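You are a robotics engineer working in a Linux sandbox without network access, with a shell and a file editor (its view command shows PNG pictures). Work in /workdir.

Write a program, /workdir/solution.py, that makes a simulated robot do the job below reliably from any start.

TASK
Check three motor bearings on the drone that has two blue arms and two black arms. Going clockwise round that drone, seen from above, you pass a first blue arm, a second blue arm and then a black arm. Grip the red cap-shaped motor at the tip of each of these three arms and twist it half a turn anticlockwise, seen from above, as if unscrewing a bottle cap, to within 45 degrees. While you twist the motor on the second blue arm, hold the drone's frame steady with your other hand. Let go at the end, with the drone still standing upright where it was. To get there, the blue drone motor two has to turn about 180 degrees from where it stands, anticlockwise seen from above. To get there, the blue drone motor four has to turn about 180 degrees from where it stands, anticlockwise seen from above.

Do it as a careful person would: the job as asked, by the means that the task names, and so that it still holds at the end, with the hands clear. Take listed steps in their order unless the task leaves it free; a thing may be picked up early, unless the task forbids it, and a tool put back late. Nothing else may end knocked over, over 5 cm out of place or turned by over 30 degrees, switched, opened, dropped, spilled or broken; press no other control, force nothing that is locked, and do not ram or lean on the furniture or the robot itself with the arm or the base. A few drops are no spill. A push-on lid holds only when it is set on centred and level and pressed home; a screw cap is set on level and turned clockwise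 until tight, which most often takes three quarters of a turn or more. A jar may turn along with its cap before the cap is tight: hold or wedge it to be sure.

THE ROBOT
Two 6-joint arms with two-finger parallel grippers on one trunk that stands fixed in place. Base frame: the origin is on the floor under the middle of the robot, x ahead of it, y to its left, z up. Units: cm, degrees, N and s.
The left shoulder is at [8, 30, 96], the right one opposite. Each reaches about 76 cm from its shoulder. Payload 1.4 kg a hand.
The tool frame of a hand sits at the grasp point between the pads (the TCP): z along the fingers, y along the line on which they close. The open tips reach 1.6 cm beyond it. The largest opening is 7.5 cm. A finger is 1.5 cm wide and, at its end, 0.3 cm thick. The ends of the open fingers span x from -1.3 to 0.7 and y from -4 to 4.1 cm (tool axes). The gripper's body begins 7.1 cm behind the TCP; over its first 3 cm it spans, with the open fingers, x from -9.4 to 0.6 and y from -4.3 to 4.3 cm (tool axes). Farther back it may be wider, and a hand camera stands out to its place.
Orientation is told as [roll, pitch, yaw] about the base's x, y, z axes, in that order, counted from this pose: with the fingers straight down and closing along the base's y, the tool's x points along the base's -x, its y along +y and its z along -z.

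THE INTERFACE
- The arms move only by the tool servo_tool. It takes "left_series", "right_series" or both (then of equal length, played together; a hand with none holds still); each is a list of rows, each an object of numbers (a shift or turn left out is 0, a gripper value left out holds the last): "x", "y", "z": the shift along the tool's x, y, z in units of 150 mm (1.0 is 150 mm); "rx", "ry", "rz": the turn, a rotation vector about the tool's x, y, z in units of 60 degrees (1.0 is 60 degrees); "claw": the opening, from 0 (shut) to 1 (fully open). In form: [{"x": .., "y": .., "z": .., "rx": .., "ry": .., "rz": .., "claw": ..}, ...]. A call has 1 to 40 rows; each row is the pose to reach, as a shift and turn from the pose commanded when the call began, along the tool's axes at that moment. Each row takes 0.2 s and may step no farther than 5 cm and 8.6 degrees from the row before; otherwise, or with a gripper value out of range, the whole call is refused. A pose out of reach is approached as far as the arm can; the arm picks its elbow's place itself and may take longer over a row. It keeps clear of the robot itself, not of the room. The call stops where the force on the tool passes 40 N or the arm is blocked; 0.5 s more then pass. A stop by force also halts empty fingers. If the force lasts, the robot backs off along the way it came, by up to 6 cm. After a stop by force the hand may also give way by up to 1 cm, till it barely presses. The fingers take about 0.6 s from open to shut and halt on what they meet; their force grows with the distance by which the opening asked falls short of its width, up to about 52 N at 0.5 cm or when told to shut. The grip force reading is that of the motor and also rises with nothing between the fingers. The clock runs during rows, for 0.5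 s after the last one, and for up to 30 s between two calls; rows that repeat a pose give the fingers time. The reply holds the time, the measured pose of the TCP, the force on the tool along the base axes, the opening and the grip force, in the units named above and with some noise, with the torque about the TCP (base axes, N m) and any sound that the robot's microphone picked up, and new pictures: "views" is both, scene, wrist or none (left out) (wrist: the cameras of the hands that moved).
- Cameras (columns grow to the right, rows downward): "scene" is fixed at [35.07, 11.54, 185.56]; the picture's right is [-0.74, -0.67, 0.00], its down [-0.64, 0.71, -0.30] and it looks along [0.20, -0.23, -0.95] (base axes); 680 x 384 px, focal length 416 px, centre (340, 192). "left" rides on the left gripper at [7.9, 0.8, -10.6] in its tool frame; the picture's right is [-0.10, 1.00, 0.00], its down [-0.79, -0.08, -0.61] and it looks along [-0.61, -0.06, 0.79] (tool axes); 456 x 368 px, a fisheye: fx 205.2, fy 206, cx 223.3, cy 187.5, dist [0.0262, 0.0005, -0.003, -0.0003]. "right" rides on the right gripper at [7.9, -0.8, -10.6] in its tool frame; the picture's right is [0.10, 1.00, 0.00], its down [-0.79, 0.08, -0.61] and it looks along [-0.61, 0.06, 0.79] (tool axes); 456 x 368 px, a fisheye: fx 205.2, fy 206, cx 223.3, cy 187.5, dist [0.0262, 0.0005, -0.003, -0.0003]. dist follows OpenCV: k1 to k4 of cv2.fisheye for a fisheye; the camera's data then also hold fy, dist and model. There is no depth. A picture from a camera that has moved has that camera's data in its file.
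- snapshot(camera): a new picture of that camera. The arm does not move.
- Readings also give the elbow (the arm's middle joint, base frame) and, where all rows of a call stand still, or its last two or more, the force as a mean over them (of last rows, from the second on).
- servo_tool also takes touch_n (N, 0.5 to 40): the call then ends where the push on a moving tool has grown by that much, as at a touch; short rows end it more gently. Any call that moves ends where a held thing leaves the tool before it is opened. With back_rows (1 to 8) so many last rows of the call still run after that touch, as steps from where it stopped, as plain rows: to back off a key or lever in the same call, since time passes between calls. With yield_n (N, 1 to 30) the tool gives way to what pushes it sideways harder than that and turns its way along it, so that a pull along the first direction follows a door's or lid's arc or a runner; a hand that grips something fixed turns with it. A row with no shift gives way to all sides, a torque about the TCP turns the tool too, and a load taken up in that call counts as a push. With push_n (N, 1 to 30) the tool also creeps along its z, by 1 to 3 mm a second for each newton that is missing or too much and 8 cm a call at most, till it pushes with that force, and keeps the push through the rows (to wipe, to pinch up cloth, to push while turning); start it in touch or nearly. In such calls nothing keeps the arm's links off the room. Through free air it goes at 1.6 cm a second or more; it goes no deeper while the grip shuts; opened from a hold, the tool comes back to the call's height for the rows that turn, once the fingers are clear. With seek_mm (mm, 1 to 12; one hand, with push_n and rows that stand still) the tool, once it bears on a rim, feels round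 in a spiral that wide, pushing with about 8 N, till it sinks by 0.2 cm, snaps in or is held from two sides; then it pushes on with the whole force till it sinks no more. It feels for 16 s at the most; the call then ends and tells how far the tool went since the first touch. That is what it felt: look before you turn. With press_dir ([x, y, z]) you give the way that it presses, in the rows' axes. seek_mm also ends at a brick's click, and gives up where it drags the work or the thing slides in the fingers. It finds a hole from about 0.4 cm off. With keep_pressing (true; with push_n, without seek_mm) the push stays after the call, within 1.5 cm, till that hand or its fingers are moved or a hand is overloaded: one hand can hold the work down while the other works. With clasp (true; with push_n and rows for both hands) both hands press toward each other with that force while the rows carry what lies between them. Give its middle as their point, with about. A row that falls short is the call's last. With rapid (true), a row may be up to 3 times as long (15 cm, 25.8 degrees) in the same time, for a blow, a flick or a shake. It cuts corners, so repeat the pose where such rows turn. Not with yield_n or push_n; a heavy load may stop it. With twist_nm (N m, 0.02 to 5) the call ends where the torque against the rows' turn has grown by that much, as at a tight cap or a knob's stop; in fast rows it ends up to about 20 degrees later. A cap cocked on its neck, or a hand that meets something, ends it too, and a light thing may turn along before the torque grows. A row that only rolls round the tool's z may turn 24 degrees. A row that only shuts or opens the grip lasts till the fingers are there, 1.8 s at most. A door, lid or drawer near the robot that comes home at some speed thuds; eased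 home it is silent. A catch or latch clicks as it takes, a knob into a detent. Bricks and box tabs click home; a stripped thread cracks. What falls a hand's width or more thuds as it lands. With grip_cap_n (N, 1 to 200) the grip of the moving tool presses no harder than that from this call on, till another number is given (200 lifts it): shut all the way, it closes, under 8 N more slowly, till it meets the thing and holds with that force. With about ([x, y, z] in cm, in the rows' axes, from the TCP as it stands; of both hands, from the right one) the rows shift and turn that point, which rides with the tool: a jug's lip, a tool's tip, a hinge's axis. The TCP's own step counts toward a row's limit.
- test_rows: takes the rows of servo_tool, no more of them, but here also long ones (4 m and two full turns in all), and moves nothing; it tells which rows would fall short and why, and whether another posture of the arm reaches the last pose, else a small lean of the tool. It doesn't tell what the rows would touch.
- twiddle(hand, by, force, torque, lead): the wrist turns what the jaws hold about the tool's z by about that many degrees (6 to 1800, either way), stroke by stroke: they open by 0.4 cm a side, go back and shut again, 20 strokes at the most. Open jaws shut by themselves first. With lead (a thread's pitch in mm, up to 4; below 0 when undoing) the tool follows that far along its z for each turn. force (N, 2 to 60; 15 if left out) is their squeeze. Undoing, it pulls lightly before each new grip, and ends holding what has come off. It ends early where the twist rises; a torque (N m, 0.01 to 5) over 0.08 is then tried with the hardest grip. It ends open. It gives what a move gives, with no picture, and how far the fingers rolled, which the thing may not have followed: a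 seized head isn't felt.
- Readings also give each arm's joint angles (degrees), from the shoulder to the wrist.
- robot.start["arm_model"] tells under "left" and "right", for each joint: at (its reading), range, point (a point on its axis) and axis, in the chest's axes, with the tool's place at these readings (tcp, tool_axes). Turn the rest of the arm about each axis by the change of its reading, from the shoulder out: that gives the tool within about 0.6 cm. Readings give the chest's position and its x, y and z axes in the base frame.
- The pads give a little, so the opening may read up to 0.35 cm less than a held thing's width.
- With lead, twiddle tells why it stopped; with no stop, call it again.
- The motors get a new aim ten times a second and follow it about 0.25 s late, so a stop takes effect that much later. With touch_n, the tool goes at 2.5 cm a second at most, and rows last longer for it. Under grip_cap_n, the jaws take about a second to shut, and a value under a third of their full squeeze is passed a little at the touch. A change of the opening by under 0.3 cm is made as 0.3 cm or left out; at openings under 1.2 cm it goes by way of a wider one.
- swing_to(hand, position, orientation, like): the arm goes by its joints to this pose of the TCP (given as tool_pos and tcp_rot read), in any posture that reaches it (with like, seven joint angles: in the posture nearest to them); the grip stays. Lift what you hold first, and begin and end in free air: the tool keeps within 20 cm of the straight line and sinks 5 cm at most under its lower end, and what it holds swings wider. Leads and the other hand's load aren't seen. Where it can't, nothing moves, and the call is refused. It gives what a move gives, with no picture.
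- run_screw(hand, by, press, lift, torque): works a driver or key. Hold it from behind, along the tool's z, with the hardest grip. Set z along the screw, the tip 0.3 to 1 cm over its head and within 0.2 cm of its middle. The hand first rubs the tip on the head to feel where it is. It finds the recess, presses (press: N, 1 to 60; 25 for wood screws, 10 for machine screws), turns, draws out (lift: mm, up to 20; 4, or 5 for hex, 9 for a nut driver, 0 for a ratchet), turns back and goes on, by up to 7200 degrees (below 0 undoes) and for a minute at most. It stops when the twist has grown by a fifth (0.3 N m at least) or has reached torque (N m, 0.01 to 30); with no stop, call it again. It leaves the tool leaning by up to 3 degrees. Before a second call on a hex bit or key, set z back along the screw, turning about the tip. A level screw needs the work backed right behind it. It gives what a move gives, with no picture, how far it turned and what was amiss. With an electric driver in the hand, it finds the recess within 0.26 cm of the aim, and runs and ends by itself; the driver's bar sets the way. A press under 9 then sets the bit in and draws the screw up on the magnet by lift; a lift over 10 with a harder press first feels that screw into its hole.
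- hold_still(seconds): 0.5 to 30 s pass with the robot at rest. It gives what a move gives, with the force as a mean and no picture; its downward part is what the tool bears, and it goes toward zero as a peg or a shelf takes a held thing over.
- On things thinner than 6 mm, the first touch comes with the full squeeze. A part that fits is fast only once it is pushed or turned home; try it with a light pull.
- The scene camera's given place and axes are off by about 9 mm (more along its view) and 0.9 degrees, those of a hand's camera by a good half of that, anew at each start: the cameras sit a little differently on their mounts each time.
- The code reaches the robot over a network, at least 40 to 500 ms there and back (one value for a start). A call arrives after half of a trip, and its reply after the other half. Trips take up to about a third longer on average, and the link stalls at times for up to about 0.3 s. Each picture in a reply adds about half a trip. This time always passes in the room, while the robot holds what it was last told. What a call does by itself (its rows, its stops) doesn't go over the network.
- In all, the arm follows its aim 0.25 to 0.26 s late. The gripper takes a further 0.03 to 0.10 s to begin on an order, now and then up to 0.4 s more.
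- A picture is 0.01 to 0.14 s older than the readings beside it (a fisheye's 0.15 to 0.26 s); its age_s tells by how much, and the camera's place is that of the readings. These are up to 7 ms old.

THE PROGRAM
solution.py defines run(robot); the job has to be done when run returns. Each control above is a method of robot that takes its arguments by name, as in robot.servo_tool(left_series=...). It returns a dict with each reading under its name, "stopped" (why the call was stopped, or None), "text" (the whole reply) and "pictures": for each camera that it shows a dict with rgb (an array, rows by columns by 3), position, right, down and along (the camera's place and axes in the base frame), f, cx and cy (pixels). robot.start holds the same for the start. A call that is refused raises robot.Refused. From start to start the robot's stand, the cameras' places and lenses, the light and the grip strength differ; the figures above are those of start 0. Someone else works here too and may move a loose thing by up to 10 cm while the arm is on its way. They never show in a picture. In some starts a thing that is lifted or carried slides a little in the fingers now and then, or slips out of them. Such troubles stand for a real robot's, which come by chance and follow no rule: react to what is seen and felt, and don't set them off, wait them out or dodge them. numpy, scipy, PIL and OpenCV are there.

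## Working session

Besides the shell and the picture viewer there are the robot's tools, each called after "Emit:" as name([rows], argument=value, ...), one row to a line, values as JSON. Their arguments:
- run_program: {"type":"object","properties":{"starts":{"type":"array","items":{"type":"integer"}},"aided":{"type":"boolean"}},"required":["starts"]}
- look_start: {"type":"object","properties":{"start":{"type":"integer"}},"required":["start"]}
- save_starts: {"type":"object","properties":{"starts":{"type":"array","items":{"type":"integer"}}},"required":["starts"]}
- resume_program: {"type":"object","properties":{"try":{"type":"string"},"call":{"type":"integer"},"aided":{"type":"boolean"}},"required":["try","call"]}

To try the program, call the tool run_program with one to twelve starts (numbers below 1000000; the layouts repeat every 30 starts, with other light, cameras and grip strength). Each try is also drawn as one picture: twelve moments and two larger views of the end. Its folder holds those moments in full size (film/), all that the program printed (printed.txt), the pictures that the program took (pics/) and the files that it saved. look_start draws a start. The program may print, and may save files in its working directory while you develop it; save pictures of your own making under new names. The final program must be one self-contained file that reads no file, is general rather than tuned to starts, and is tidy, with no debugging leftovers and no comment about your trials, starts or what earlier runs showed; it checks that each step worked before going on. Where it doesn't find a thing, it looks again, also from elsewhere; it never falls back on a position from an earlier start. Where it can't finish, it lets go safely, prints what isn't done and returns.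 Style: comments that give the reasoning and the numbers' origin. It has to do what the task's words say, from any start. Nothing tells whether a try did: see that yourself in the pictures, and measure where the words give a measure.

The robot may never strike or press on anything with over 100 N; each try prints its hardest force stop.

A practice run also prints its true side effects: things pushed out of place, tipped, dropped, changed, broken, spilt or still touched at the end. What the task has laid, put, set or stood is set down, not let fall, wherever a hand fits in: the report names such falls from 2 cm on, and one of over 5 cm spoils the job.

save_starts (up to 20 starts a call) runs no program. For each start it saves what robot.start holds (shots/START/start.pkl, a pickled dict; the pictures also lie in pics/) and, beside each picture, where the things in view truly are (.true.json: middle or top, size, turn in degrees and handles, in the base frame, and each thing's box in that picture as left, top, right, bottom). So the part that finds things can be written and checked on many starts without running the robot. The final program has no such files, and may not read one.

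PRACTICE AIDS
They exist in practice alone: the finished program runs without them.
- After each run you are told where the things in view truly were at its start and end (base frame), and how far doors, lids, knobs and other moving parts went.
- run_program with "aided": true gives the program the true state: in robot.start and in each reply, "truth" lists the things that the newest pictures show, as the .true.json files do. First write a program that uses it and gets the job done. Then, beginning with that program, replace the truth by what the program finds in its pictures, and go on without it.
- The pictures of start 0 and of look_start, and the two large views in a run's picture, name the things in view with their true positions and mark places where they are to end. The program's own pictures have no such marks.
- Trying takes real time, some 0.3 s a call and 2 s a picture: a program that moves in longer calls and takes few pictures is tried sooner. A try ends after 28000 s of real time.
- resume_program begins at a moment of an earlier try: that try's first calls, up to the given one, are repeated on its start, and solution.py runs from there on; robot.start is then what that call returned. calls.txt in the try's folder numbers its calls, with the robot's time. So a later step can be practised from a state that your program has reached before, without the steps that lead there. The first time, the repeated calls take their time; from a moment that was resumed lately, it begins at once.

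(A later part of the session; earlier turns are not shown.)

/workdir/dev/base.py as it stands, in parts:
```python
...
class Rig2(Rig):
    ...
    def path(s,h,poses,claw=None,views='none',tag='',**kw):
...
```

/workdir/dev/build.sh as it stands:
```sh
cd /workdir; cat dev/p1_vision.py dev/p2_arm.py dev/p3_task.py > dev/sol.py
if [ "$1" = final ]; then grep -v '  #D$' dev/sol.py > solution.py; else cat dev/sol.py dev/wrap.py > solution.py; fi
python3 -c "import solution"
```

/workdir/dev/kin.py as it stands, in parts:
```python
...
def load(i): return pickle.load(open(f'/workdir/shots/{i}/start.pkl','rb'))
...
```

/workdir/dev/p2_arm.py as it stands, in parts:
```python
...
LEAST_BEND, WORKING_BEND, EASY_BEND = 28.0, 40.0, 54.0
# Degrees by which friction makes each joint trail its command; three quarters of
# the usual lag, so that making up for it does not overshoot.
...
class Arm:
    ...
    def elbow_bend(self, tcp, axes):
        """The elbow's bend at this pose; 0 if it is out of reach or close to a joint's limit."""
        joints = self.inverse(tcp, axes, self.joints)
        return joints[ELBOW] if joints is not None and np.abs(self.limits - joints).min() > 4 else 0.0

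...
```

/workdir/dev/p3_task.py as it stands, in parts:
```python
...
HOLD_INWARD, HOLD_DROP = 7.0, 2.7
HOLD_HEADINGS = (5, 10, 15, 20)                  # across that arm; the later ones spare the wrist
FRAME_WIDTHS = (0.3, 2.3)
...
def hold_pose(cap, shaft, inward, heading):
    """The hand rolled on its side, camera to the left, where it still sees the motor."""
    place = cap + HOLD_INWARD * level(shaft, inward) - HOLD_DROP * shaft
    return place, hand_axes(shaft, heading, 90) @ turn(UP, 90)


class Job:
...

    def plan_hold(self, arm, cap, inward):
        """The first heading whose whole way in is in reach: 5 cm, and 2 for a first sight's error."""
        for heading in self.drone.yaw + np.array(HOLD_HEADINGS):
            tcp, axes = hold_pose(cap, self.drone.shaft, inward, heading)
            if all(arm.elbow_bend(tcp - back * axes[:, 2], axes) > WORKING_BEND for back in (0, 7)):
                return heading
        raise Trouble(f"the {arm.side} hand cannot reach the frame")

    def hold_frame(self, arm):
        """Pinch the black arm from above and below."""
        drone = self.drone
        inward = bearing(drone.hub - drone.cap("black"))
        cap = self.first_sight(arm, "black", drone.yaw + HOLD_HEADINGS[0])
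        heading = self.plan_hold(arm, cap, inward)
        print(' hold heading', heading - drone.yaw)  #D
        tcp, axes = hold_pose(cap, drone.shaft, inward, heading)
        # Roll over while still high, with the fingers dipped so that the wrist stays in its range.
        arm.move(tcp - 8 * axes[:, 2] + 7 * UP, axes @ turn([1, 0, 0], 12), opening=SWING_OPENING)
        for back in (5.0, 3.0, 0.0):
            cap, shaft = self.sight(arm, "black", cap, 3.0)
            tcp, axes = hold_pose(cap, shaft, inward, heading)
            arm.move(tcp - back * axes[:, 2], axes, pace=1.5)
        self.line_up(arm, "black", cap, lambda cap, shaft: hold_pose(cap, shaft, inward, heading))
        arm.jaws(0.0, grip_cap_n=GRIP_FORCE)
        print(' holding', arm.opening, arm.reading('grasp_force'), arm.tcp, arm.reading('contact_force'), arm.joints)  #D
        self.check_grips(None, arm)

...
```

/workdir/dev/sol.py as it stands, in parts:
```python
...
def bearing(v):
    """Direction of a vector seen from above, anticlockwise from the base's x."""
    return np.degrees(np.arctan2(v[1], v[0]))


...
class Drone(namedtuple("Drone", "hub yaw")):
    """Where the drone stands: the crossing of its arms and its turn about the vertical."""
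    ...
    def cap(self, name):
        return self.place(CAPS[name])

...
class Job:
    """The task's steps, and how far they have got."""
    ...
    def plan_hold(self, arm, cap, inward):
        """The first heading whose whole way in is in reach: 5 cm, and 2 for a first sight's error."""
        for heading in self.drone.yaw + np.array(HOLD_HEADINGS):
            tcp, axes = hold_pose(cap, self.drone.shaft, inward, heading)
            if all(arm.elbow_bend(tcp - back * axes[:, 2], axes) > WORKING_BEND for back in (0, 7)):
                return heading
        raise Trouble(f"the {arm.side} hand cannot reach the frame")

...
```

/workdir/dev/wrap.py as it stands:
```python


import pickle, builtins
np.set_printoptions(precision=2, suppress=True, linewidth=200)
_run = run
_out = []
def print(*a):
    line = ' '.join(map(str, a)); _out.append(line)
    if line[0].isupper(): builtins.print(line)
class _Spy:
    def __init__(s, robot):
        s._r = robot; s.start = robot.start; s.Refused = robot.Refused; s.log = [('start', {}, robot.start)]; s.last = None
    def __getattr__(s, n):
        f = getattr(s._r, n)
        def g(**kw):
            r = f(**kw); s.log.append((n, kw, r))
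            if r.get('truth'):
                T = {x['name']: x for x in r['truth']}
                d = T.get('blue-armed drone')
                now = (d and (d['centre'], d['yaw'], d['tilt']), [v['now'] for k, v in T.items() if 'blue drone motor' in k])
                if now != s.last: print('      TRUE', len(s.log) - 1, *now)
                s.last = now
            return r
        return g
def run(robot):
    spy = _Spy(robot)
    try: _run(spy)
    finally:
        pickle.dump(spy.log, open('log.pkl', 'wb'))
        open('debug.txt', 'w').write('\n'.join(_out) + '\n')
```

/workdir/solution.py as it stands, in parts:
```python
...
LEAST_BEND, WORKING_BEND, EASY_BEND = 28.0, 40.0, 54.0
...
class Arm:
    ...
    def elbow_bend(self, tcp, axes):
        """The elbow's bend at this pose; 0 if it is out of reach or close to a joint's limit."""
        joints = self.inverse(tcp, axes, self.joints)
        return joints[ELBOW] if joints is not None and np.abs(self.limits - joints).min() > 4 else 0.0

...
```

```bash
cd /workdir; (cd dev; python3 an4.py ../runs/016_start*); grep -E "hold heading|holding" runs/016*/debug.txt; grep -E " plan| turned " runs/016_start222226/debug.txt | head -18 | cut -c1-70 | paste - -; python3 - <<'E'
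import sys,pickle,glob,numpy as np
sys.path.insert(0,'/workdir/dev')
import sol as S
for run in sorted(glob.glob('runs/016_*')):
    log=pickle.load(open(run+'/log.pkl','rb'))
    class R: pass
    r=R(); r.start=log[0][2]; j=S.Job(r)
    out=[]
    for s in ('left','right'):
        J=np.array([np.array(rep[s+'_joint angles'])[S.MOVING_JOINTS] for n,k,rep in log if s+'_joint angles' in rep])
        L=j.arms[s].limits
        out.append(np.minimum(J.min(0)-L[0],L[1]-J.max(0)).round())
    print(run[5:],*out)
E
ls runs/016_start81917/film
```

```text
016_start13 lean ['74', '78', '78', '78', '78', '82', '70', '70', '70', '70', '70', '70', '70'] hold ['1.48'] w 2.72 2.8 up -0.28 0.14 elbow 55.8 dip -0.83 lat 0.64 F 11 tilt 0 [(57, 'black', ([64.4, 15.4, 90.0], 0.0))]
start222226 lean ['85', '85', '85', '85', '85', '85', '85', '70', '70', '70', '70', '70', '70', '70'] hold ['1.56'] w 2.62 2.81 up -0.37 0.37 elbow 40.4 dip -0.75 lat 0.42 F 16 tilt 0 []
/016_start7 lean ['70', '70', '70', '70', '74', '74', '70', '70', '70', '70', '70', '70', '70'] hold ['1.43'] w 2.62 2.77 up -0.35 0.46 elbow 54.4 dip -0.88 lat 0.76 F 10 tilt 0 [(52, 'black', ([64.4, 10.4, 90.0], 0.0))]
_start81917 lean ['78', '78', '82', '82', '82', '82', '70', '70', '70', '70', '70', '70', '70'] hold ['1.45'] w 2.62 2.79 up -0.42 0.33 elbow 56.0 dip -0.83 lat 0.35 F 12 tilt 0 []
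runs/016_start13/debug.txt: hold heading 10.0
runs/016_start13/debug.txt: holding 1.48 17.7 [58.43 14.17 87.47] [-1.8, 0.4, 2.3] [ 32.3  56.5 107.7 -72.2 134.  -82.3]
runs/016_start222226/debug.txt: hold heading 5.0
runs/016_start222226/debug.txt: holding 1.56 16.4 [62.34  9.   88.05] [-6.4, 2.9, 3.2] [ 34.   61.2  92.8 -62.6 130.5 -78.8]
runs/016_start7/debug.txt: hold heading 5.0
runs/016_start7/debug.txt: holding 1.43 17.7 [59.83  9.32 86.68] [-3.0, 1.8, 1.8] [ 35.6  63.   97.9 -71.6 133.  -85.5]
runs/016_start81917/debug.txt: hold heading 10.0
runs/016_start81917/debug.txt: holding 1.45 15.9 [57.71 14.73 87.93] [-5.8, 1.7, 4.5] [ 32.4  56.8 109.7 -78.3 134.5 -81.5]
 plan -21.480629224460955 8.519370775539045 85	 turned 29.8 2.62 [-2.1, 0.4, -1.3]
 plan -21.480629224460955 8.519370775539045 85	 turned 60.1 2.71 [-0.3, -0.1, -1.9]
 plan -16.480629224460955 8.519370775539045 85	 turned 85.3 2.66 [4.3, -0.1, -2.2]
 plan -16.480629224460955 8.519370775539045 85	 turned 110.3 2.64 [6.9, 0.7, -2.1]
 plan -16.480629224460955 8.519370775539045 85	 turned 135.0 2.66 [8.1, 1.3, -2.0]
 plan -16.480629224460955 8.519370775539045 85	 turned 159.6 2.64 [6.1, 1.8, -0.8]
 plan -16.480629224460955 8.519370775539045 85	 turned 179.8 2.71 [6.9, 1.7, -1.7]
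 plan 11.88350404708288 71.88350404708288 70	 turned 59.6 2.64 [-3.7, 0.8, 0.9]
 plan 11.88350404708288 71.88350404708288 70	 turned 119.6 2.64 [-3.7, 1.4, -0.1]
016_start13 [134.  61.  41.   4.  24.  33.] [126.  56.  30.  28.  40.  82.]
016_start222226 [134.  56.  50.  14.  24.  35.] [140.  44.  32.  28.  33.  72.]
016_start7 [131.  55.  47.   8.  22.  31.] [135.  52.  24.  28.  34.  75.]
016_start81917 [134.  61.  40.   2.  24.  34.] [127.  53.  26.  28.  41.  84.]
00_0s.png
01_14s.png
02_37s.png
03_54s.png
04_78s.png
05_96s.png
06_118s.png
07_141s.png
08_181s.png
09_205s.png
10_263s.png
11_286s.png
```

```bash
cd /workdir; python3 - <<'E'
import sys,pickle,glob,numpy as np
sys.path.insert(0,'/workdir/dev')
import sol as S
np.set_printoptions(precision=1,suppress=True,linewidth=200)
for run in ('runs/016_start81917','runs/016_start13'):
    log=pickle.load(open(run+'/log.pkl','rb'))
    for i,(n,k,rep) in enumerate(log):
        if n=='servo_tool' and 'left_series' in k:
            q=np.array(rep['left_joint angles'])[S.MOVING_JOINTS]
            if q[5]<-50: print(i,q,rep['left_tool_pos'],rep['left_tcp_rot'])
    print()
E
grep -B1 -A7 "hold heading" runs/016_start81917/debug.txt | cut -c1-120
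```

```text
63 [ 38.5  27.9 119.4 -39.4 137.5 -70. ] [52.17, 12.52, 95.75] [77.9, -6.4, -78.2]
65 [ 37.5  57.  114.8 -86.5 139.2 -84. ] [53.89, 12.71, 87.79] [93.2, -9.6, -78.7]
67 [ 35.3  55.5 116.  -84.2 136.9 -81.8] [54.64, 14.05, 87.69] [91.8, -10.1, -78.7]
69 [ 32.4  56.5 110.1 -80.5 134.5 -82.2] [57.6, 14.71, 88.64] [92.9, -10.5, -78.4]
71 [ 32.4  56.7 109.8 -77.9 134.5 -82.3] [57.66, 14.69, 87.89] [91.0, -8.7, -78.1]
73 [ 32.4  56.8 109.7 -78.3 134.5 -81.5] [57.71, 14.73, 87.93] [91.3, -9.7, -78.0]
110 [ 32.5  56.9 109.6 -78.4 134.2 -81.8] [57.7, 14.46, 87.88] [91.3, -9.5, -78.5]
111 [ 36.4  54.2 117.6 -82.6 138.4 -82.1] [53.76, 13.87, 87.65] [90.5, -8.5, -78.1]

63 [ 39.   29.1 119.9 -41.2 138.5 -69.6] [51.9, 12.39, 95.04] [78.3, -6.8, -77.7]
65 [ 37.3  56.8 114.3 -84.1 139.3 -85.1] [54.11, 12.78, 87.55] [91.9, -7.1, -78.2]
67 [ 35.4  56.3 113.3 -79.  137.7 -83.3] [55.27, 13.65, 86.93] [89.6, -6.2, -77.7]
69 [ 32.4  56.4 107.9 -74.3 134.4 -82.8] [58.32, 14.25, 88.11] [90.0, -7.2, -78.1]
71 [ 32.4  56.4 107.7 -72.3 134.4 -82.7] [58.37, 14.22, 87.6] [88.7, -6.0, -77.9]
73 [ 32.3  56.5 107.7 -72.2 134.  -82.3] [58.43, 14.17, 87.47] [88.6, -6.3, -78.2]
108 [ 32.2  56.6 107.6 -72.6 133.9 -82.2] [58.51, 14.24, 87.49] [88.8, -6.6, -78.2]
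109 [ 36.3  53.7 115.9 -77.4 138.3 -82.2] [54.39, 13.48, 87.43] [88.5, -6.2, -77.8]

  sight black [56.91 20.64 90.57] [1.84 0.55 1.55] in tool [ 2.1   1.45 14.93]
 hold heading 10.0
  sight black [55.44 20.53 89.32] [-1.47 -0.11 -1.26] in tool [ 7.85 -4.45  5.9 ]
  sight black [54.43 21.41 89.53] [-1.01  0.87  0.21] in tool [8.01 2.99 2.4 ]
  sight black [54.34 21.33 89.66] [-0.09 -0.08  0.13] in tool [6.74 3.17 1.24]
  sight black [54.34 21.25 89.43] [-0.   -0.08 -0.24] in tool [ 6.8   2.15 -1.77]
  sight black [54.33 21.25 89.45] [-0.01  0.01  0.03] in tool [ 6.79  2.65 -1.86]
 holding 1.45 15.9 [57.71 14.73 87.93] [-5.8, 1.7, 4.5] [ 32.4  56.8 109.7 -78.3 134.5 -81.5]
  sight second blue [43.13 -4.43 89.95] [ 1.56  2.2  -1.67] in tool [ 4.43  1.46 17.86]
```

View /workdir/runs/016_start81917/film/07_141s.png

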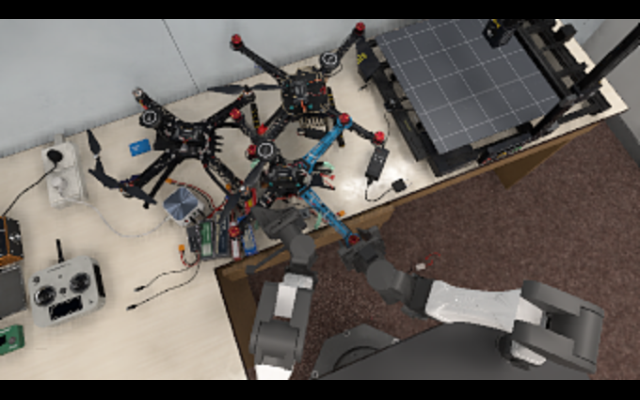

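```bash
cd /workdir; python3 - <<'E'
p=open('dev/p2_arm.py').read()
p=p.replace("np.abs(self.limits - joints).min() > 4 else 0.0","np.abs(self.limits - joints).min() > JOINT_SPARE else 0.0")
p=p.replace("# Degrees by which friction makes","JOINT_SPARE = 9                                # the pictures may correct the hand's tilt by 6\n# Degrees by which friction makes")
open('dev/p2_arm.py','w').write(p)
p=open('dev/p3_task.py').read()
p=p.replace("HOLD_HEADINGS = (5, 10, 15, 20)                  #","HOLD_HEADINGS = (5, 10, 15, 20)                #")
open('dev/p3_task.py','w').write(p)
E
sh dev/build.sh; sed -i 's/^HOLD_HEADINGS = (5, 10, 15, 20)/HOLD_HEADINGS = (20,)/' solution.py; grep -n "^HOLD_HEADINGS" solution.py
```

```text
537:HOLD_HEADINGS = (20,)                # across that arm; the later ones spare the wrist
```

Emit:
run_program(starts=[81917,1], aided=true)

```text
start 81917: the program ran to its end; ended at 287 s after 163 calls; force stops 0; side effects: none; picture: runs/017_start81917/film.png
truly, at the start (base frame, cm): blue-armed drone middle [64.4, 2.2, 88.0], turned -90.0 degrees; blue drone motor one middle [41.7, -5.1, 90.8], turned to -0.0 degrees (shut 0.0, open 360.0); blue drone motor two middle [56.0, 21.2, 88.2], turned to 0.0 degrees (shut 0.0, open 360.0); blue drone motor four middle [72.7, -16.4, 92.7], turned to -0.0 degrees (shut 0.0, open 360.0); two-pin plug middle [55.0, -27.7, 76.7], turned -86.0 degrees; long usb cable middle [54.8, 38.1, 77.9]; slim battery middle [56.6, 22.9, 77.7], turned 168.0 degrees; small battery red lead middle [56.5, 36.4, 76.4]; small battery black lead middle [56.9, 36.3, 76.5]; adapter cord middle [55.0, -19.4, 76.6]; short usb cable middle [57.8, 37.3, 77.5]; big battery middle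 [59.5, 25.6, 77.8], turned 162.0 degrees; green-label battery middle [59.8, 30.2, 77.5], turned 168.0 degrees; blue battery middle [57.0, 19.4, 77.3], turned 176.0 degrees; small battery middle [61.7, 33.7, 77.0], turned 174.0 degrees; small battery plug middle [60.5, 37.8, 76.4], turned -96.0 degrees
truly, at the end (base frame, cm): blue-armed drone middle [64.3, 2.1, 88.0], turned -92.0 degrees; blue drone motor one middle [41.4, -4.3, 90.8], turned to 185.4 degrees (shut 0.0, open 360.0); blue drone motor two middle [56.7, 21.4, 88.2], turned to 184.4 degrees (shut 0.0, open 360.0); blue drone motor four middle [71.9, -16.8, 92.7], turned to 166.3 degrees (shut 0.0, open 360.0); silver-nut propeller middle [64.4, 15.5, 92.2], turned -90.0 degrees; black drone motor one middle [64.4, 15.5, 90.0], turned to -0.0 degrees (shut 0.0, open 360.0); skid drone motor three middle [65.9, -23.2, 90.1], turned to 0.0 degrees (shut 0.0, open 360.0); long usb cable middle [54.8, 38.1, 77.9]; slim battery middle [56.6, 22.9, 77.7], turned 168.0 degrees; big battery middle [59.5, 25.6, 77.8], turned 162.0 degrees; short usb cable middle [57.8, 37.3, 77.5]; green-label battery middle [59.8, 30.2, 77.5], turned 168.0 degrees; small battery red lead middle [56.5, 36.4, 76.4]; small battery black lead middle [56.9, 36.3, 76.5]; blue battery middle [57.0, 19.4, 77.3], turned 176.0 degrees; small battery middle [61.7, 33.7, 77.0], turned 174.0 degrees
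truly, parts that move: blue drone motor one turns from 0 (shut) to 360 (open) degrees: -0 at the start, -0 to 185.4 on the way, 185.4 at the end; blue drone motor two turns from 0 (shut) to 360 (open) degrees: 0 at the start, -0.8 to 184.4 on the way, 184.4 at the end; blue drone motor four turns from 0 (shut) to 360 (open) degrees: -0 at the start, -1.2 to 166.3 on the way, 166.3 at the end; skid drone motor three turns from 0 (shut) to 360 (open) degrees: 0 at the start, 0 to 0 on the way, 0 at the end; printer power key slides from 0 (shut) to 2 (open) mm: -0 at the start, -0 to -0 on the way, -0 at the end; black drone motor one turns from 0 (shut) to 360 (open) degrees: -0 at the start, -0 to -0 on the way, -0 at the end; skid drone motor one turns from 0 (shut) to 360 (open) degrees: 0 at the start, 0 to 0 on the way, 0 at the end; black drone motor two turns from 0 (shut) to 360 (open) degrees: -0 at the start, -0 to -0 on the way, -0 at the end
Motor on the first blue arm: turned by 179 degrees.
Motor on the second blue arm: turned by 180 degrees.
Motor on the black arm: turned by 180 degrees.

start 1: the program ran to its end; ended at 288 s after 153 calls; force stops 0; side effects: none; picture: runs/017_start1/film.png
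truly, at the start (base frame, cm): blue-armed drone middle [64.4, 2.2, 88.0], turned -90.0 degrees; blue drone motor one middle [41.7, -5.1, 90.8], turned to -0.0 degrees (shut 0.0, open 360.0); blue drone motor two middle [56.0, 21.2, 88.2], turned to 0.0 degrees (shut 0.0, open 360.0); blue drone motor four middle [72.7, -16.4, 92.7], turned to -0.0 degrees (shut 0.0, open 360.0); two-pin plug middle [55.0, -27.7, 76.7], turned -86.0 degrees; long usb cable middle [54.8, 38.1, 77.9]; slim battery middle [56.6, 22.9, 77.7], turned 168.0 degrees; small battery red lead middle [56.5, 36.4, 76.4]; adapter cord middle [55.0, -19.4, 76.6]; small battery black lead middle [56.9, 36.3, 76.5]; short usb cable middle [57.8, 37.3, 77.5]; green-label battery middle [59.8, 30.2, 77.5], turned 168.0 degrees; big battery middle [59.5, 25.6, 77.8], turned 162.0 degrees; blue battery middle [57.0, 19.4, 77.3], turned 176.0 degrees; small battery middle [61.7, 33.7, 77.0], turned 174.0 degrees; small battery plug middle [60.5, 37.8, 76.4], turned -96.0 degrees
truly, at the end (base frame, cm): blue-armed drone middle [64.2, 1.7, 88.0], turned -88.0 degrees; blue drone motor one middle [41.8, -6.4, 90.8], turned to 182.3 degrees (shut 0.0, open 360.0); blue drone motor two middle [55.2, 20.4, 88.2], turned to 174.2 degrees (shut 0.0, open 360.0); blue drone motor four middle [73.2, -16.5, 92.7], turned to 166.6 degrees (shut 0.0, open 360.0); skid drone motor three middle [65.9, -23.2, 90.1], turned to 0.0 degrees (shut 0.0, open 360.0); silver-nut propeller middle [64.4, 15.4, 92.2], turned -90.0 degrees; black drone motor one middle [64.4, 15.4, 90.0], turned to -0.0 degrees (shut 0.0, open 360.0); two-pin plug middle [55.0, -27.7, 76.7], turned -86.0 degrees; long usb cable middle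 [54.8, 38.1, 77.9]; adapter cord middle [55.0, -19.4, 76.6]; slim battery middle [56.6, 22.9, 77.7], turned 168.0 degrees; big battery middle [59.5, 25.6, 77.8], turned 162.0 degrees; short usb cable middle [57.8, 37.3, 77.5]; green-label battery middle [59.8, 30.2, 77.5], turned 168.0 degrees; small battery red lead middle [56.5, 36.4, 76.4]; small battery black lead middle [56.9, 36.3, 76.5]
truly, parts that move: blue drone motor one turns from 0 (shut) to 360 (open) degrees: -0 at the start, -0 to 182.3 on the way, 182.3 at the end; blue drone motor two turns from 0 (shut) to 360 (open) degrees: 0 at the start, -2.2 to 174.2 on the way, 174.2 at the end; blue drone motor four turns from 0 (shut) to 360 (open) degrees: -0 at the start, -0.7 to 166.6 on the way, 166.6 at the end; skid drone motor three turns from 0 (shut) to 360 (open) degrees: 0 at the start, 0 to 0 on the way, 0 at the end; printer power key slides from 0 (shut) to 2 (open) mm: -0 at the start, -0 to -0 on the way, -0 at the end; black drone motor one turns from 0 (shut) to 360 (open) degrees: -0 at the start, -0 to -0 on the way, -0 at the end; printer preheat key slides from 0 (shut) to 2 (open) mm: -0 at the start, -0 to -0 on the way, -0 at the end; skid drone motor one turns from 0 (shut) to 360 (open) degrees: 0 at the start, 0 to 0 on the way, 0 at the end
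Motor on the first blue arm: turned by 179 degrees.
Motor on the second blue arm: turned by 178 degrees.
Motor on the black arm: turned by 177 degrees.
```

```bash
cd /workdir; for s in 81917 1; do grep -B1 -A16 "hold heading" runs/017_start$s/debug.txt | grep -E "TRUE|hold|black" | cut -c1-130; echo; done; sh dev/build.sh; python3 - <<'E'
# which heading the planner takes, for the first sights of all logged runs
import sys,pickle,glob,re,numpy as np
sys.path.insert(0,'/workdir/dev')
import sol as S
for run in sorted(glob.glob('runs/01[12567]_*')):
    log=pickle.load(open(run+'/log.pkl','rb')); L=open(run+'/debug.txt').read().split('\n')
    i=next(k for k,l in enumerate(L) if 'sight black' in l)
    num=lambda l:[float(x) for x in re.findall(r'-?\d+\.?\d*(?:e-?\d+)?',l.replace('float64',''))]
    d=num(L[i-1]); cap=np.array(num(L[i])[:3])
    class R: pass
    r=R(); r.start=log[0][2]; j=S.Job(r); j.drone=S.Drone(np.array(d[:3]),d[3]); a=j.arms['left']
    j.link.readings={**r.start,'left_joint angles':[25,-10,0,134,-7,116,19]}
    print(run[5:],cap,round(j.plan_hold(a,cap,S.bearing(j.drone.hub-j.drone.cap('black')))-d[3]))
E
```

```text
  sight black [56.7  20.58 90.05] [1.65 0.44 0.86] in tool [ 2.55  1.02 15.46]
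 hold heading 20.0
  sight black [55.73 20.61 88.91] [-0.97  0.03 -1.13] in tool [ 8.12 -4.14  7.61]
  sight black [54.56 21.42 89.24] [-1.17  0.81  0.33] in tool [8.41 3.18 3.78]
  sight black [54.65 21.38 89.46] [ 0.09 -0.04  0.21] in tool [6.77 3.22 2.57]
  sight black [54.6  21.26 89.15] [-0.05 -0.12 -0.31] in tool [ 7.1   2.   -0.59]
  sight black [54.51 21.28 89.25] [-0.09  0.02  0.1 ] in tool [ 7.21  2.68 -0.85]
  sight black [54.53 21.29 89.26] [0.02 0.   0.01] in tool [ 7.2   2.66 -0.85]
  sight black [54.56 21.3  89.25] [ 0.03  0.01 -0.01] in tool [ 7.2   2.57 -0.77]
 holding 1.43 15.7 [58.01 14.6  87.77] [-1.6, 0.1, 2.5] [ 33.8  58.5 101.8 -69.8 144.9 -79.2]

  sight black [57.19 22.09 86.69] [ 1.7   0.77 -0.88] in tool [ 3.97  1.06 16.08]
 hold heading 20.0
  sight black [57.48 21.34 87.44] [ 0.29 -0.75  0.75] in tool [ 6.91 -2.19  8.15]
  sight black [57.71 21.07 87.88] [ 0.23 -0.27  0.44] in tool [6.81 2.99 4.73]
  sight black [57.56 21.04 87.89] [-0.15 -0.04  0.  ] in tool [6.95 2.92 2.26]
  sight black [57.48 21.01 87.84] [-0.09 -0.03 -0.05] in tool [ 7.09  2.32 -0.53]
  sight black [57.45 21.07 87.84] [-0.02  0.06  0.  ] in tool [ 7.17  2.82 -0.7 ]
  sight black [57.43 21.01 87.84] [-0.03 -0.06  0.  ] in tool [ 7.11  2.75 -0.75]
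 holding 1.42 17.0 [60.7  14.46 85.62] [-1.5, 0.8, 1.8] [ 32.2  63.5  92.9 -60.7 143.6 -80.4]
      TRUE 86 ([64.7, 2.2, 88.0], -88.0, 0) [0.7, 0.0, 166.6]

011_start12 [62.5  15.77 88.42] 5
011_start13 [56.3  20.42 89.51] 15
011_start16 [61.96 15.09 90.44] 5
011_start22 [57.22 15.96 88.1 ] 10
011_start31 [57.85 21.28 85.98] 20
011_start38 [62.7  15.76 88.5 ] 5
011_start4 [61.84 15.19 91.96] 5
011_start7 [57.46 15.86 87.58] 10
012_start13 [56.37 20.4  89.51] 15
012_start16 [61.77 14.94 90.47] 5
012_start6 [57.38 10.   89.4 ] 5
012_start7 [57.26 15.99 87.68] 10
015_start222226 [61.19 15.   90.76] 5
015_start81917 [56.97 20.61 90.56] 15
016_start13 [56.38 20.56 89.58] 15
016_start222226 [61.56 15.07 90.79] 5
016_start7 [57.75 16.14 87.6 ] 10
016_start81917 [56.91 20.64 90.57] 15
017_start1 [57.19 22.09 86.69] 20
017_start81917 [56.7  20.58 90.05] 15
```

```bash
cd /workdir; python3 - <<'E'
p=open('dev/p3_task.py').read()
old=p[p.index("    def plan_hold(self"):p.index("    def hold_frame(self")]
new='''    def plan_hold(self, arm, cap, inward):
        """The first heading that leaves the wrist room on the way in; else the last, which leaves most."""
        for heading in self.drone.yaw + np.array(HOLD_HEADINGS):
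            tcp, axes = hold_pose(cap, self.drone.shaft, inward, heading)
            # The way in is 5 cm long, and a first sight may be 2 cm off.
            if all(arm.elbow_bend(tcp - back * axes[:, 2], axes) > WORKING_BEND for back in (0, 7)):
                break
        return heading

'''
p=p.replace(old,new)
p=p.replace("# across that arm; the later ones spare the wrist","# across that arm; beyond 20 the hand nears the blue arm")
open('dev/p3_task.py','w').write(p)
E
sh dev/build.sh final; grep -c "#D" solution.py; awk 'length>120' solution.py; sed -n '/^MOVING_JOINTS/,/^FULL_OPENING/p;/---- the work/,/def stroke/p' solution.py; md5sum solution.py
```

```text
0
MOVING_JOINTS = [0, 1, 3, 4, 5, 6]             # the third of the seven listed joints is fixed
ELBOW, WRIST = 2, (3, 4)
# Straighter than the least bend, the joints' friction reads as 40 N on the tool and stops
# the arm. The working bend leaves a centimetre of reach for corrections, the easy one three.
LEAST_BEND, WORKING_BEND, EASY_BEND = 28.0, 40.0, 54.0
JOINT_SPARE = 9                                # the pictures may correct the hand's tilt by 6
# Degrees by which friction makes each joint trail its command; three quarters of
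# the usual lag, so that making up for it does not overshoot.
JOINT_LAG = np.array([0.18, 0.6, 0.4, 0.4, 0.33, 0.27])
FULL_OPENING = 7.5
    # ---- the work

    def plan_hold(self, arm, cap, inward):
        """The first heading that leaves the wrist room on the way in; else the last, which leaves most."""
        for heading in self.drone.yaw + np.array(HOLD_HEADINGS):
            tcp, axes = hold_pose(cap, self.drone.shaft, inward, heading)
            # The way in is 5 cm long, and a first sight may be 2 cm off.
            if all(arm.elbow_bend(tcp - back * axes[:, 2], axes) > WORKING_BEND for back in (0, 7)):
                break
        return heading

    def hold_frame(self, arm):
        """Pinch the black arm from above and below."""
        drone = self.drone
        inward = bearing(drone.hub - drone.cap("black"))
        cap = self.first_sight(arm, "black", drone.yaw + HOLD_HEADINGS[0])
        heading = self.plan_hold(arm, cap, inward)
        tcp, axes = hold_pose(cap, drone.shaft, inward, heading)
        # Roll over while still high, with the fingers dipped so that the wrist stays in its range.
        arm.move(tcp - 8 * axes[:, 2] + 7 * UP, axes @ turn([1, 0, 0], 12), opening=SWING_OPENING)
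        for back in (5.0, 3.0, 0.0):
            cap, shaft = self.sight(arm, "black", cap, 3.0)
            tcp, axes = hold_pose(cap, shaft, inward, heading)
            arm.move(tcp - back * axes[:, 2], axes, pace=1.5)
        self.line_up(arm, "black", cap, lambda cap, shaft: hold_pose(cap, shaft, inward, heading))
        arm.jaws(0.0, grip_cap_n=GRIP_FORCE)
        self.check_grips(None, arm)

    def plan_swing(self, arm, name, cap):
        """(first heading, last heading, lean): the widest swing in reach, with the steepest easy lean."""
        first, last = self.drone.yaw + np.array(SWINGS[name][1:])
        cuts = (0, 0), (5, 0), (10, 0), (0, 10), (15, 0), (0, 15)
        for needed, (cut_first, cut_last) in product((WORKING_BEND, LEAST_BEND + 6), cuts):
            ends = first + cut_first, last - cut_last
            bends = [min(EASY_BEND, *(arm.elbow_bend(*pinch_pose(cap, self.drone.shaft, h, lean)) for h in ends))
                     for lean in LEANS]
            if max(bends) > needed:
                return (*ends, LEANS[np.argmax(bends)])
        raise Trouble(f"the {arm.side} hand cannot reach the motor on the {name} arm")

    def twist(self, name, holder=None):
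        """Turn a motor by what is left of its half turn, stroke by stroke."""
        arm, shaft = self.arms[SWINGS[name][0]], self.drone.shaft
        middle = self.drone.yaw + np.mean(SWINGS[name][1:])
        cap = self.first_sight(arm, name, middle)
        arm.move(cap - 5 * level(shaft, middle) + 4.5 * UP, hand_axes(shaft, middle, 75), opening=SWING_OPENING)
        cap = self.sight(arm, name, cap, 3.0)[0]
        _, last, lean = self.plan_swing(arm, name, cap)
        tcp, axes = pinch_pose(cap, shaft, last, lean)
        arm.move(tcp + shaft - axes[:, 2], axes, pace=1.0)

        # The readings' error changes over the swing, so the motor seems to wander by a few
        # millimetres between its ends. The hand follows that, or it would drag the drone.
        wander = np.zeros(3)
        while not self.done(name):
            at_end = self.sight(arm, name, cap, 2.0)[0]
            first, last, lean = self.plan_swing(arm, name, at_end - wander)    # the drone may have crept
            arm.move(*pinch_pose(at_end - wander, shaft, first, lean), pace=1.5)
            cap = self.line_up(arm, name, at_end - wander, lambda cap, _: pinch_pose(cap, shaft, first, lean))
            wander = at_end - cap
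            arm.jaws(0.0, grip_cap_n=GRIP_FORCE)
            self.check_grips(arm, holder)
            angle = min(last - first, HALF_TURN - self.turned[name])
            self.stroke(arm, name, cap, angle, wander * angle / (last - first))
            self.check_grips(arm, holder)
            arm.jaws(SWING_OPENING)

    def stroke(self, arm, name, cap, angle, wander):
55f867d30486536fc085c6bed4ecdb9e  solution.py
```

Emit:
run_program(starts=[2011,2015,2019,2023,3000,3004,3008,3002,3006,3003,3007,3025])

```text
start 2011: the program ran to its end; ended at 251 s after 163 calls; force stops 0; side effects: none; picture: runs/018_start2011/film.png
truly, at the start (base frame, cm): blue-armed drone middle [64.4, 2.2, 88.0], turned -90.0 degrees; blue drone motor one middle [41.7, -5.1, 90.8], turned to -0.0 degrees (shut 0.0, open 360.0); blue drone motor two middle [56.0, 21.2, 88.2], turned to 0.0 degrees (shut 0.0, open 360.0); blue drone motor four middle [72.7, -16.4, 92.7], turned to -0.0 degrees (shut 0.0, open 360.0); two-pin plug middle [55.0, -27.7, 76.7], turned -86.0 degrees; long usb cable middle [54.8, 38.1, 77.9]; slim battery middle [56.6, 22.9, 77.7], turned 168.0 degrees; small battery red lead middle [56.5, 36.4, 76.4]; adapter cord middle [55.0, -19.4, 76.6]; small battery black lead middle [56.9, 36.3, 76.5]; short usb cable middle [57.8, 37.3, 77.5]; green-label battery middle [59.8, 30.2, 77.5], turned 168.0 degrees; big battery middle [59.5, 25.6, 77.8], turned 162.0 degrees; blue battery middle [57.0, 19.4, 77.3], turned 176.0 degrees; small battery middle [61.7, 33.7, 77.0], turned 174.0 degrees; small battery plug middle [60.5, 37.8, 76.4], turned -96.0 degrees
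truly, at the end (base frame, cm): blue-armed drone middle [64.2, 1.6, 88.0], turned -88.0 degrees; blue drone motor one middle [41.8, -6.5, 90.8], turned to 181.0 degrees (shut 0.0, open 360.0); blue drone motor two middle [55.2, 20.3, 88.2], turned to 172.7 degrees (shut 0.0, open 360.0); blue drone motor four middle [73.1, -16.7, 92.7], turned to 167.3 degrees (shut 0.0, open 360.0); skid drone motor three middle [65.9, -23.2, 90.1], turned to 0.0 degrees (shut 0.0, open 360.0); silver-nut propeller middle [64.4, 15.4, 92.2], turned -90.0 degrees; black drone motor one middle [64.4, 15.4, 90.0], turned to -0.0 degrees (shut 0.0, open 360.0); two-pin plug middle [55.0, -27.7, 76.7], turned -86.0 degrees; long usb cable middle [54.8, 38.1, 77.9]; slim battery middle [56.6, 22.9, 77.7], turned 168.0 degrees; adapter cord middle [55.0, -19.4, 76.6]; short usb cable middle [57.8, 37.3, 77.5]; big battery middle [59.5, 25.6, 77.8], turned 162.0 degrees; green-label battery middle [59.8, 30.2, 77.5], turned 168.0 degrees; small battery red lead middle [56.5, 36.4, 76.4]; small battery black lead middle [56.9, 36.3, 76.5]
truly, parts that move: blue drone motor one turns from 0 (shut) to 360 (open) degrees: -0 at the start, -0 to 181 on the way, 181 at the end; blue drone motor two turns from 0 (shut) to 360 (open) degrees: 0 at the start, -0.4 to 172.7 on the way, 172.7 at the end; blue drone motor four turns from 0 (shut) to 360 (open) degrees: -0 at the start, -0.6 to 167.3 on the way, 167.3 at the end; skid drone motor three turns from 0 (shut) to 360 (open) degrees: 0 at the start, 0 to 0 on the way, 0 at the end; printer power key slides from 0 (shut) to 2 (open) mm: -0 at the start, -0 to -0 on the way, -0 at the end; black drone motor one turns from 0 (shut) to 360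 (open) degrees: -0 at the start, -0 to -0 on the way, -0 at the end; printer preheat key slides from 0 (shut) to 2 (open) mm: -0 at the start, -0 to -0 on the way, -0 at the end; skid drone motor one turns from 0 (shut) to 360 (open) degrees: 0 at the start, 0 to 0 on the way, 0 at the end
Motor on the first blue arm: turned by 179 degrees.
Motor on the second blue arm: turned by 178 degrees.
Motor on the black arm: turned by 177 degrees.

start 2015: the program ran to its end; ended at 250 s after 145 calls; force stops 0; side effects: none; picture: runs/018_start2015/film.png
truly, at the start (base frame, cm): blue-armed drone middle [64.4, 2.2, 88.0], turned -90.0 degrees; blue drone motor one middle [41.7, -5.1, 90.8], turned to -0.0 degrees (shut 0.0, open 360.0); blue drone motor two middle [56.0, 21.2, 88.2], turned to 0.0 degrees (shut 0.0, open 360.0); blue drone motor four middle [72.7, -16.4, 92.7], turned to -0.0 degrees (shut 0.0, open 360.0); two-pin plug middle [55.0, -27.7, 76.7], turned -86.0 degrees; long usb cable middle [54.8, 38.1, 77.9]; slim battery middle [56.6, 22.9, 77.7], turned 168.0 degrees; small battery red lead middle [56.5, 36.4, 76.4]; adapter cord middle [55.0, -19.4, 76.6]; small battery black lead middle [56.9, 36.3, 76.5]; short usb cable middle [57.8, 37.3, 77.5]; big battery middle [59.5, 25.6, 77.8], turned 162.0 degrees; green-label battery middle [59.8, 30.2, 77.5], turned 168.0 degrees; blue battery middle [57.0, 19.4, 77.3], turned 176.0 degrees; small battery middle [61.7, 33.7, 77.0], turned 174.0 degrees; small battery plug middle [60.5, 37.8, 76.4], turned -96.0 degrees
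truly, at the end (base frame, cm): blue-armed drone middle [64.3, 2.3, 88.0], turned -87.0 degrees; blue drone motor one middle [42.0, -6.2, 90.8], turned to 182.7 degrees (shut 0.0, open 360.0); blue drone motor two middle [55.0, 20.8, 88.2], turned to 172.7 degrees (shut 0.0, open 360.0); blue drone motor four middle [73.5, -15.9, 92.7], turned to 166.1 degrees (shut 0.0, open 360.0); skid drone motor three middle [65.9, -23.2, 90.1], turned to 0.0 degrees (shut 0.0, open 360.0); silver-nut propeller middle [64.4, 15.5, 92.2], turned -90.0 degrees; black drone motor one middle [64.4, 15.5, 90.0], turned to 0.0 degrees (shut 0.0, open 360.0); two-pin plug middle [55.0, -27.7, 76.7], turned -86.0 degrees; long usb cable middle [54.8, 38.1, 77.9]; slim battery middle [56.6, 22.9, 77.7], turned 168.0 degrees; adapter cord middle [55.0, -19.4, 76.6]; short usb cable middle [57.8, 37.3, 77.5]; big battery middle [59.5, 25.6, 77.8], turned 162.0 degrees; green-label battery middle [59.8, 30.2, 77.5], turned 168.0 degrees; small battery red lead middle [56.5, 36.4, 76.4]; small battery black lead middle [56.9, 36.3, 76.5]
truly, parts that move: blue drone motor one turns from 0 (shut) to 360 (open) degrees: -0 at the start, -0 to 182.7 on the way, 182.7 at the end; blue drone motor two turns from 0 (shut) to 360 (open) degrees: 0 at the start, -2.9 to 172.7 on the way, 172.7 at the end; blue drone motor four turns from 0 (shut) to 360 (open) degrees: -0 at the start, -3.7 to 166.1 on the way, 166.1 at the end; skid drone motor three turns from 0 (shut) to 360 (open) degrees: 0 at the start, 0 to 0 on the way, 0 at the end; printer power key slides from 0 (shut) to 2 (open) mm: -0 at the start, -0 to -0 on the way, -0 at the end; black drone motor one turns from 0 (shut) to 360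 (open) degrees: -0 at the start, -0 to -0 on the way, 0 at the end; printer preheat key slides from 0 (shut) to 2 (open) mm: -0 at the start, -0 to -0 on the way, -0 at the end; skid drone motor one turns from 0 (shut) to 360 (open) degrees: 0 at the start, 0 to 0 on the way, 0 at the end
Motor on the first blue arm: turned by 180 degrees.
Motor on the second blue arm: turned by 180 degrees.
Motor on the black arm: turned by 178 degrees.

start 2019: the program ran to its end; ended at 251 s after 141 calls; force stops 0; side effects: none; picture: runs/018_start2019/film.png
truly, at the start (base frame, cm): blue-armed drone middle [64.4, 2.2, 88.0], turned -90.0 degrees; blue drone motor one middle [41.7, -5.1, 90.8], turned to -0.0 degrees (shut 0.0, open 360.0); blue drone motor two middle [56.0, 21.2, 88.2], turned to 0.0 degrees (shut 0.0, open 360.0); blue drone motor four middle [72.7, -16.4, 92.7], turned to -0.0 degrees (shut 0.0, open 360.0); two-pin plug middle [55.0, -27.7, 76.7], turned -86.0 degrees; long usb cable middle [54.8, 38.1, 77.9]; slim battery middle [56.6, 22.9, 77.7], turned 168.0 degrees; small battery red lead middle [56.5, 36.4, 76.4]; small battery black lead middle [56.9, 36.3, 76.5]; adapter cord middle [55.0, -19.4, 76.6]; short usb cable middle [57.8, 37.3, 77.5]; big battery middle [59.5, 25.6, 77.8], turned 162.0 degrees; green-label battery middle [59.8, 30.2, 77.5], turned 168.0 degrees; blue battery middle [57.0, 19.4, 77.3], turned 176.0 degrees; small battery middle [61.7, 33.7, 77.0], turned 174.0 degrees; small battery plug middle [60.5, 37.8, 76.4], turned -96.0 degrees
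truly, at the end (base frame, cm): blue-armed drone middle [64.4, 2.1, 88.0], turned -89.0 degrees; blue drone motor one middle [41.9, -5.7, 90.8], turned to 182.5 degrees (shut 0.0, open 360.0); blue drone motor two middle [55.6, 20.9, 88.2], turned to 175.5 degrees (shut 0.0, open 360.0); blue drone motor four middle [73.1, -16.3, 92.7], turned to 170.7 degrees (shut 0.0, open 360.0); skid drone motor three middle [65.9, -23.2, 90.1], turned to 0.0 degrees (shut 0.0, open 360.0); silver-nut propeller middle [64.4, 15.5, 92.2], turned -90.0 degrees; black drone motor one middle [64.4, 15.5, 90.0], turned to -0.0 degrees (shut 0.0, open 360.0); two-pin plug middle [55.0, -27.7, 76.7], turned -86.0 degrees; long usb cable middle [54.8, 38.1, 77.9]; slim battery middle [56.6, 22.9, 77.7], turned 168.0 degrees; adapter cord middle [55.0, -19.4, 76.6]; big battery middle [59.5, 25.6, 77.8], turned 162.0 degrees; short usb cable middle [57.8, 37.3, 77.5]; green-label battery middle [59.8, 30.2, 77.5], turned 168.0 degrees; small battery red lead middle [56.5, 36.4, 76.4]; small battery black lead middle [56.9, 36.3, 76.5]
truly, parts that move: blue drone motor one turns from 0 (shut) to 360 (open) degrees: -0 at the start, -0 to 182.5 on the way, 182.5 at the end; blue drone motor two turns from 0 (shut) to 360 (open) degrees: 0 at the start, -1 to 175.5 on the way, 175.5 at the end; blue drone motor four turns from 0 (shut) to 360 (open) degrees: -0 at the start, -0.6 to 170.7 on the way, 170.7 at the end; skid drone motor three turns from 0 (shut) to 360 (open) degrees: 0 at the start, 0 to 0 on the way, 0 at the end; printer power key slides from 0 (shut) to 2 (open) mm: -0 at the start, -0 to -0 on the way, -0 at the end; black drone motor one turns from 0 (shut) to 360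 (open) degrees: -0 at the start, -0 to -0 on the way, -0 at the end; printer preheat key slides from 0 (shut) to 2 (open) mm: -0 at the start, -0 to -0 on the way, -0 at the end; skid drone motor one turns from 0 (shut) to 360 (open) degrees: 0 at the start, 0 to 0 on the way, 0 at the end
Motor on the first blue arm: turned by 180 degrees.
Motor on the second blue arm: turned by 180 degrees.
Motor on the black arm: turned by 178 degrees.

start 2023: the program ran to its end; ended at 261 s after 163 calls; force stops 0; side effects: none; picture: runs/018_start2023/film.png
truly, at the start (base frame, cm): blue-armed drone middle [64.4, 2.2, 88.0], turned -90.0 degrees; blue drone motor one middle [41.7, -5.1, 90.8], turned to -0.0 degrees (shut 0.0, open 360.0); blue drone motor two middle [56.0, 21.2, 88.2], turned to 0.0 degrees (shut 0.0, open 360.0); blue drone motor four middle [72.7, -16.4, 92.7], turned to -0.0 degrees (shut 0.0, open 360.0); two-pin plug middle [55.0, -27.7, 76.7], turned -86.0 degrees; long usb cable middle [54.8, 38.1, 77.9]; slim battery middle [56.6, 22.9, 77.7], turned 168.0 degrees; adapter cord middle [55.0, -19.4, 76.6]; short usb cable middle [57.8, 37.3, 77.5]; big battery middle [59.5, 25.6, 77.8], turned 162.0 degrees; green-label battery middle [59.8, 30.2, 77.5], turned 168.0 degrees; blue battery middle [57.0, 19.4, 77.3], turned 176.0 degrees; small battery middle [61.7, 33.7, 77.0], turned 174.0 degrees; mains adapter middle [63.4, -23.2, 77.5], turned 136.0 degrees; skid drone motor three middle [65.9, -23.2, 90.1], turned to 0.0 degrees (shut 0.0, open 360.0); red battery red lead middle [58.9, 13.8, 76.6]
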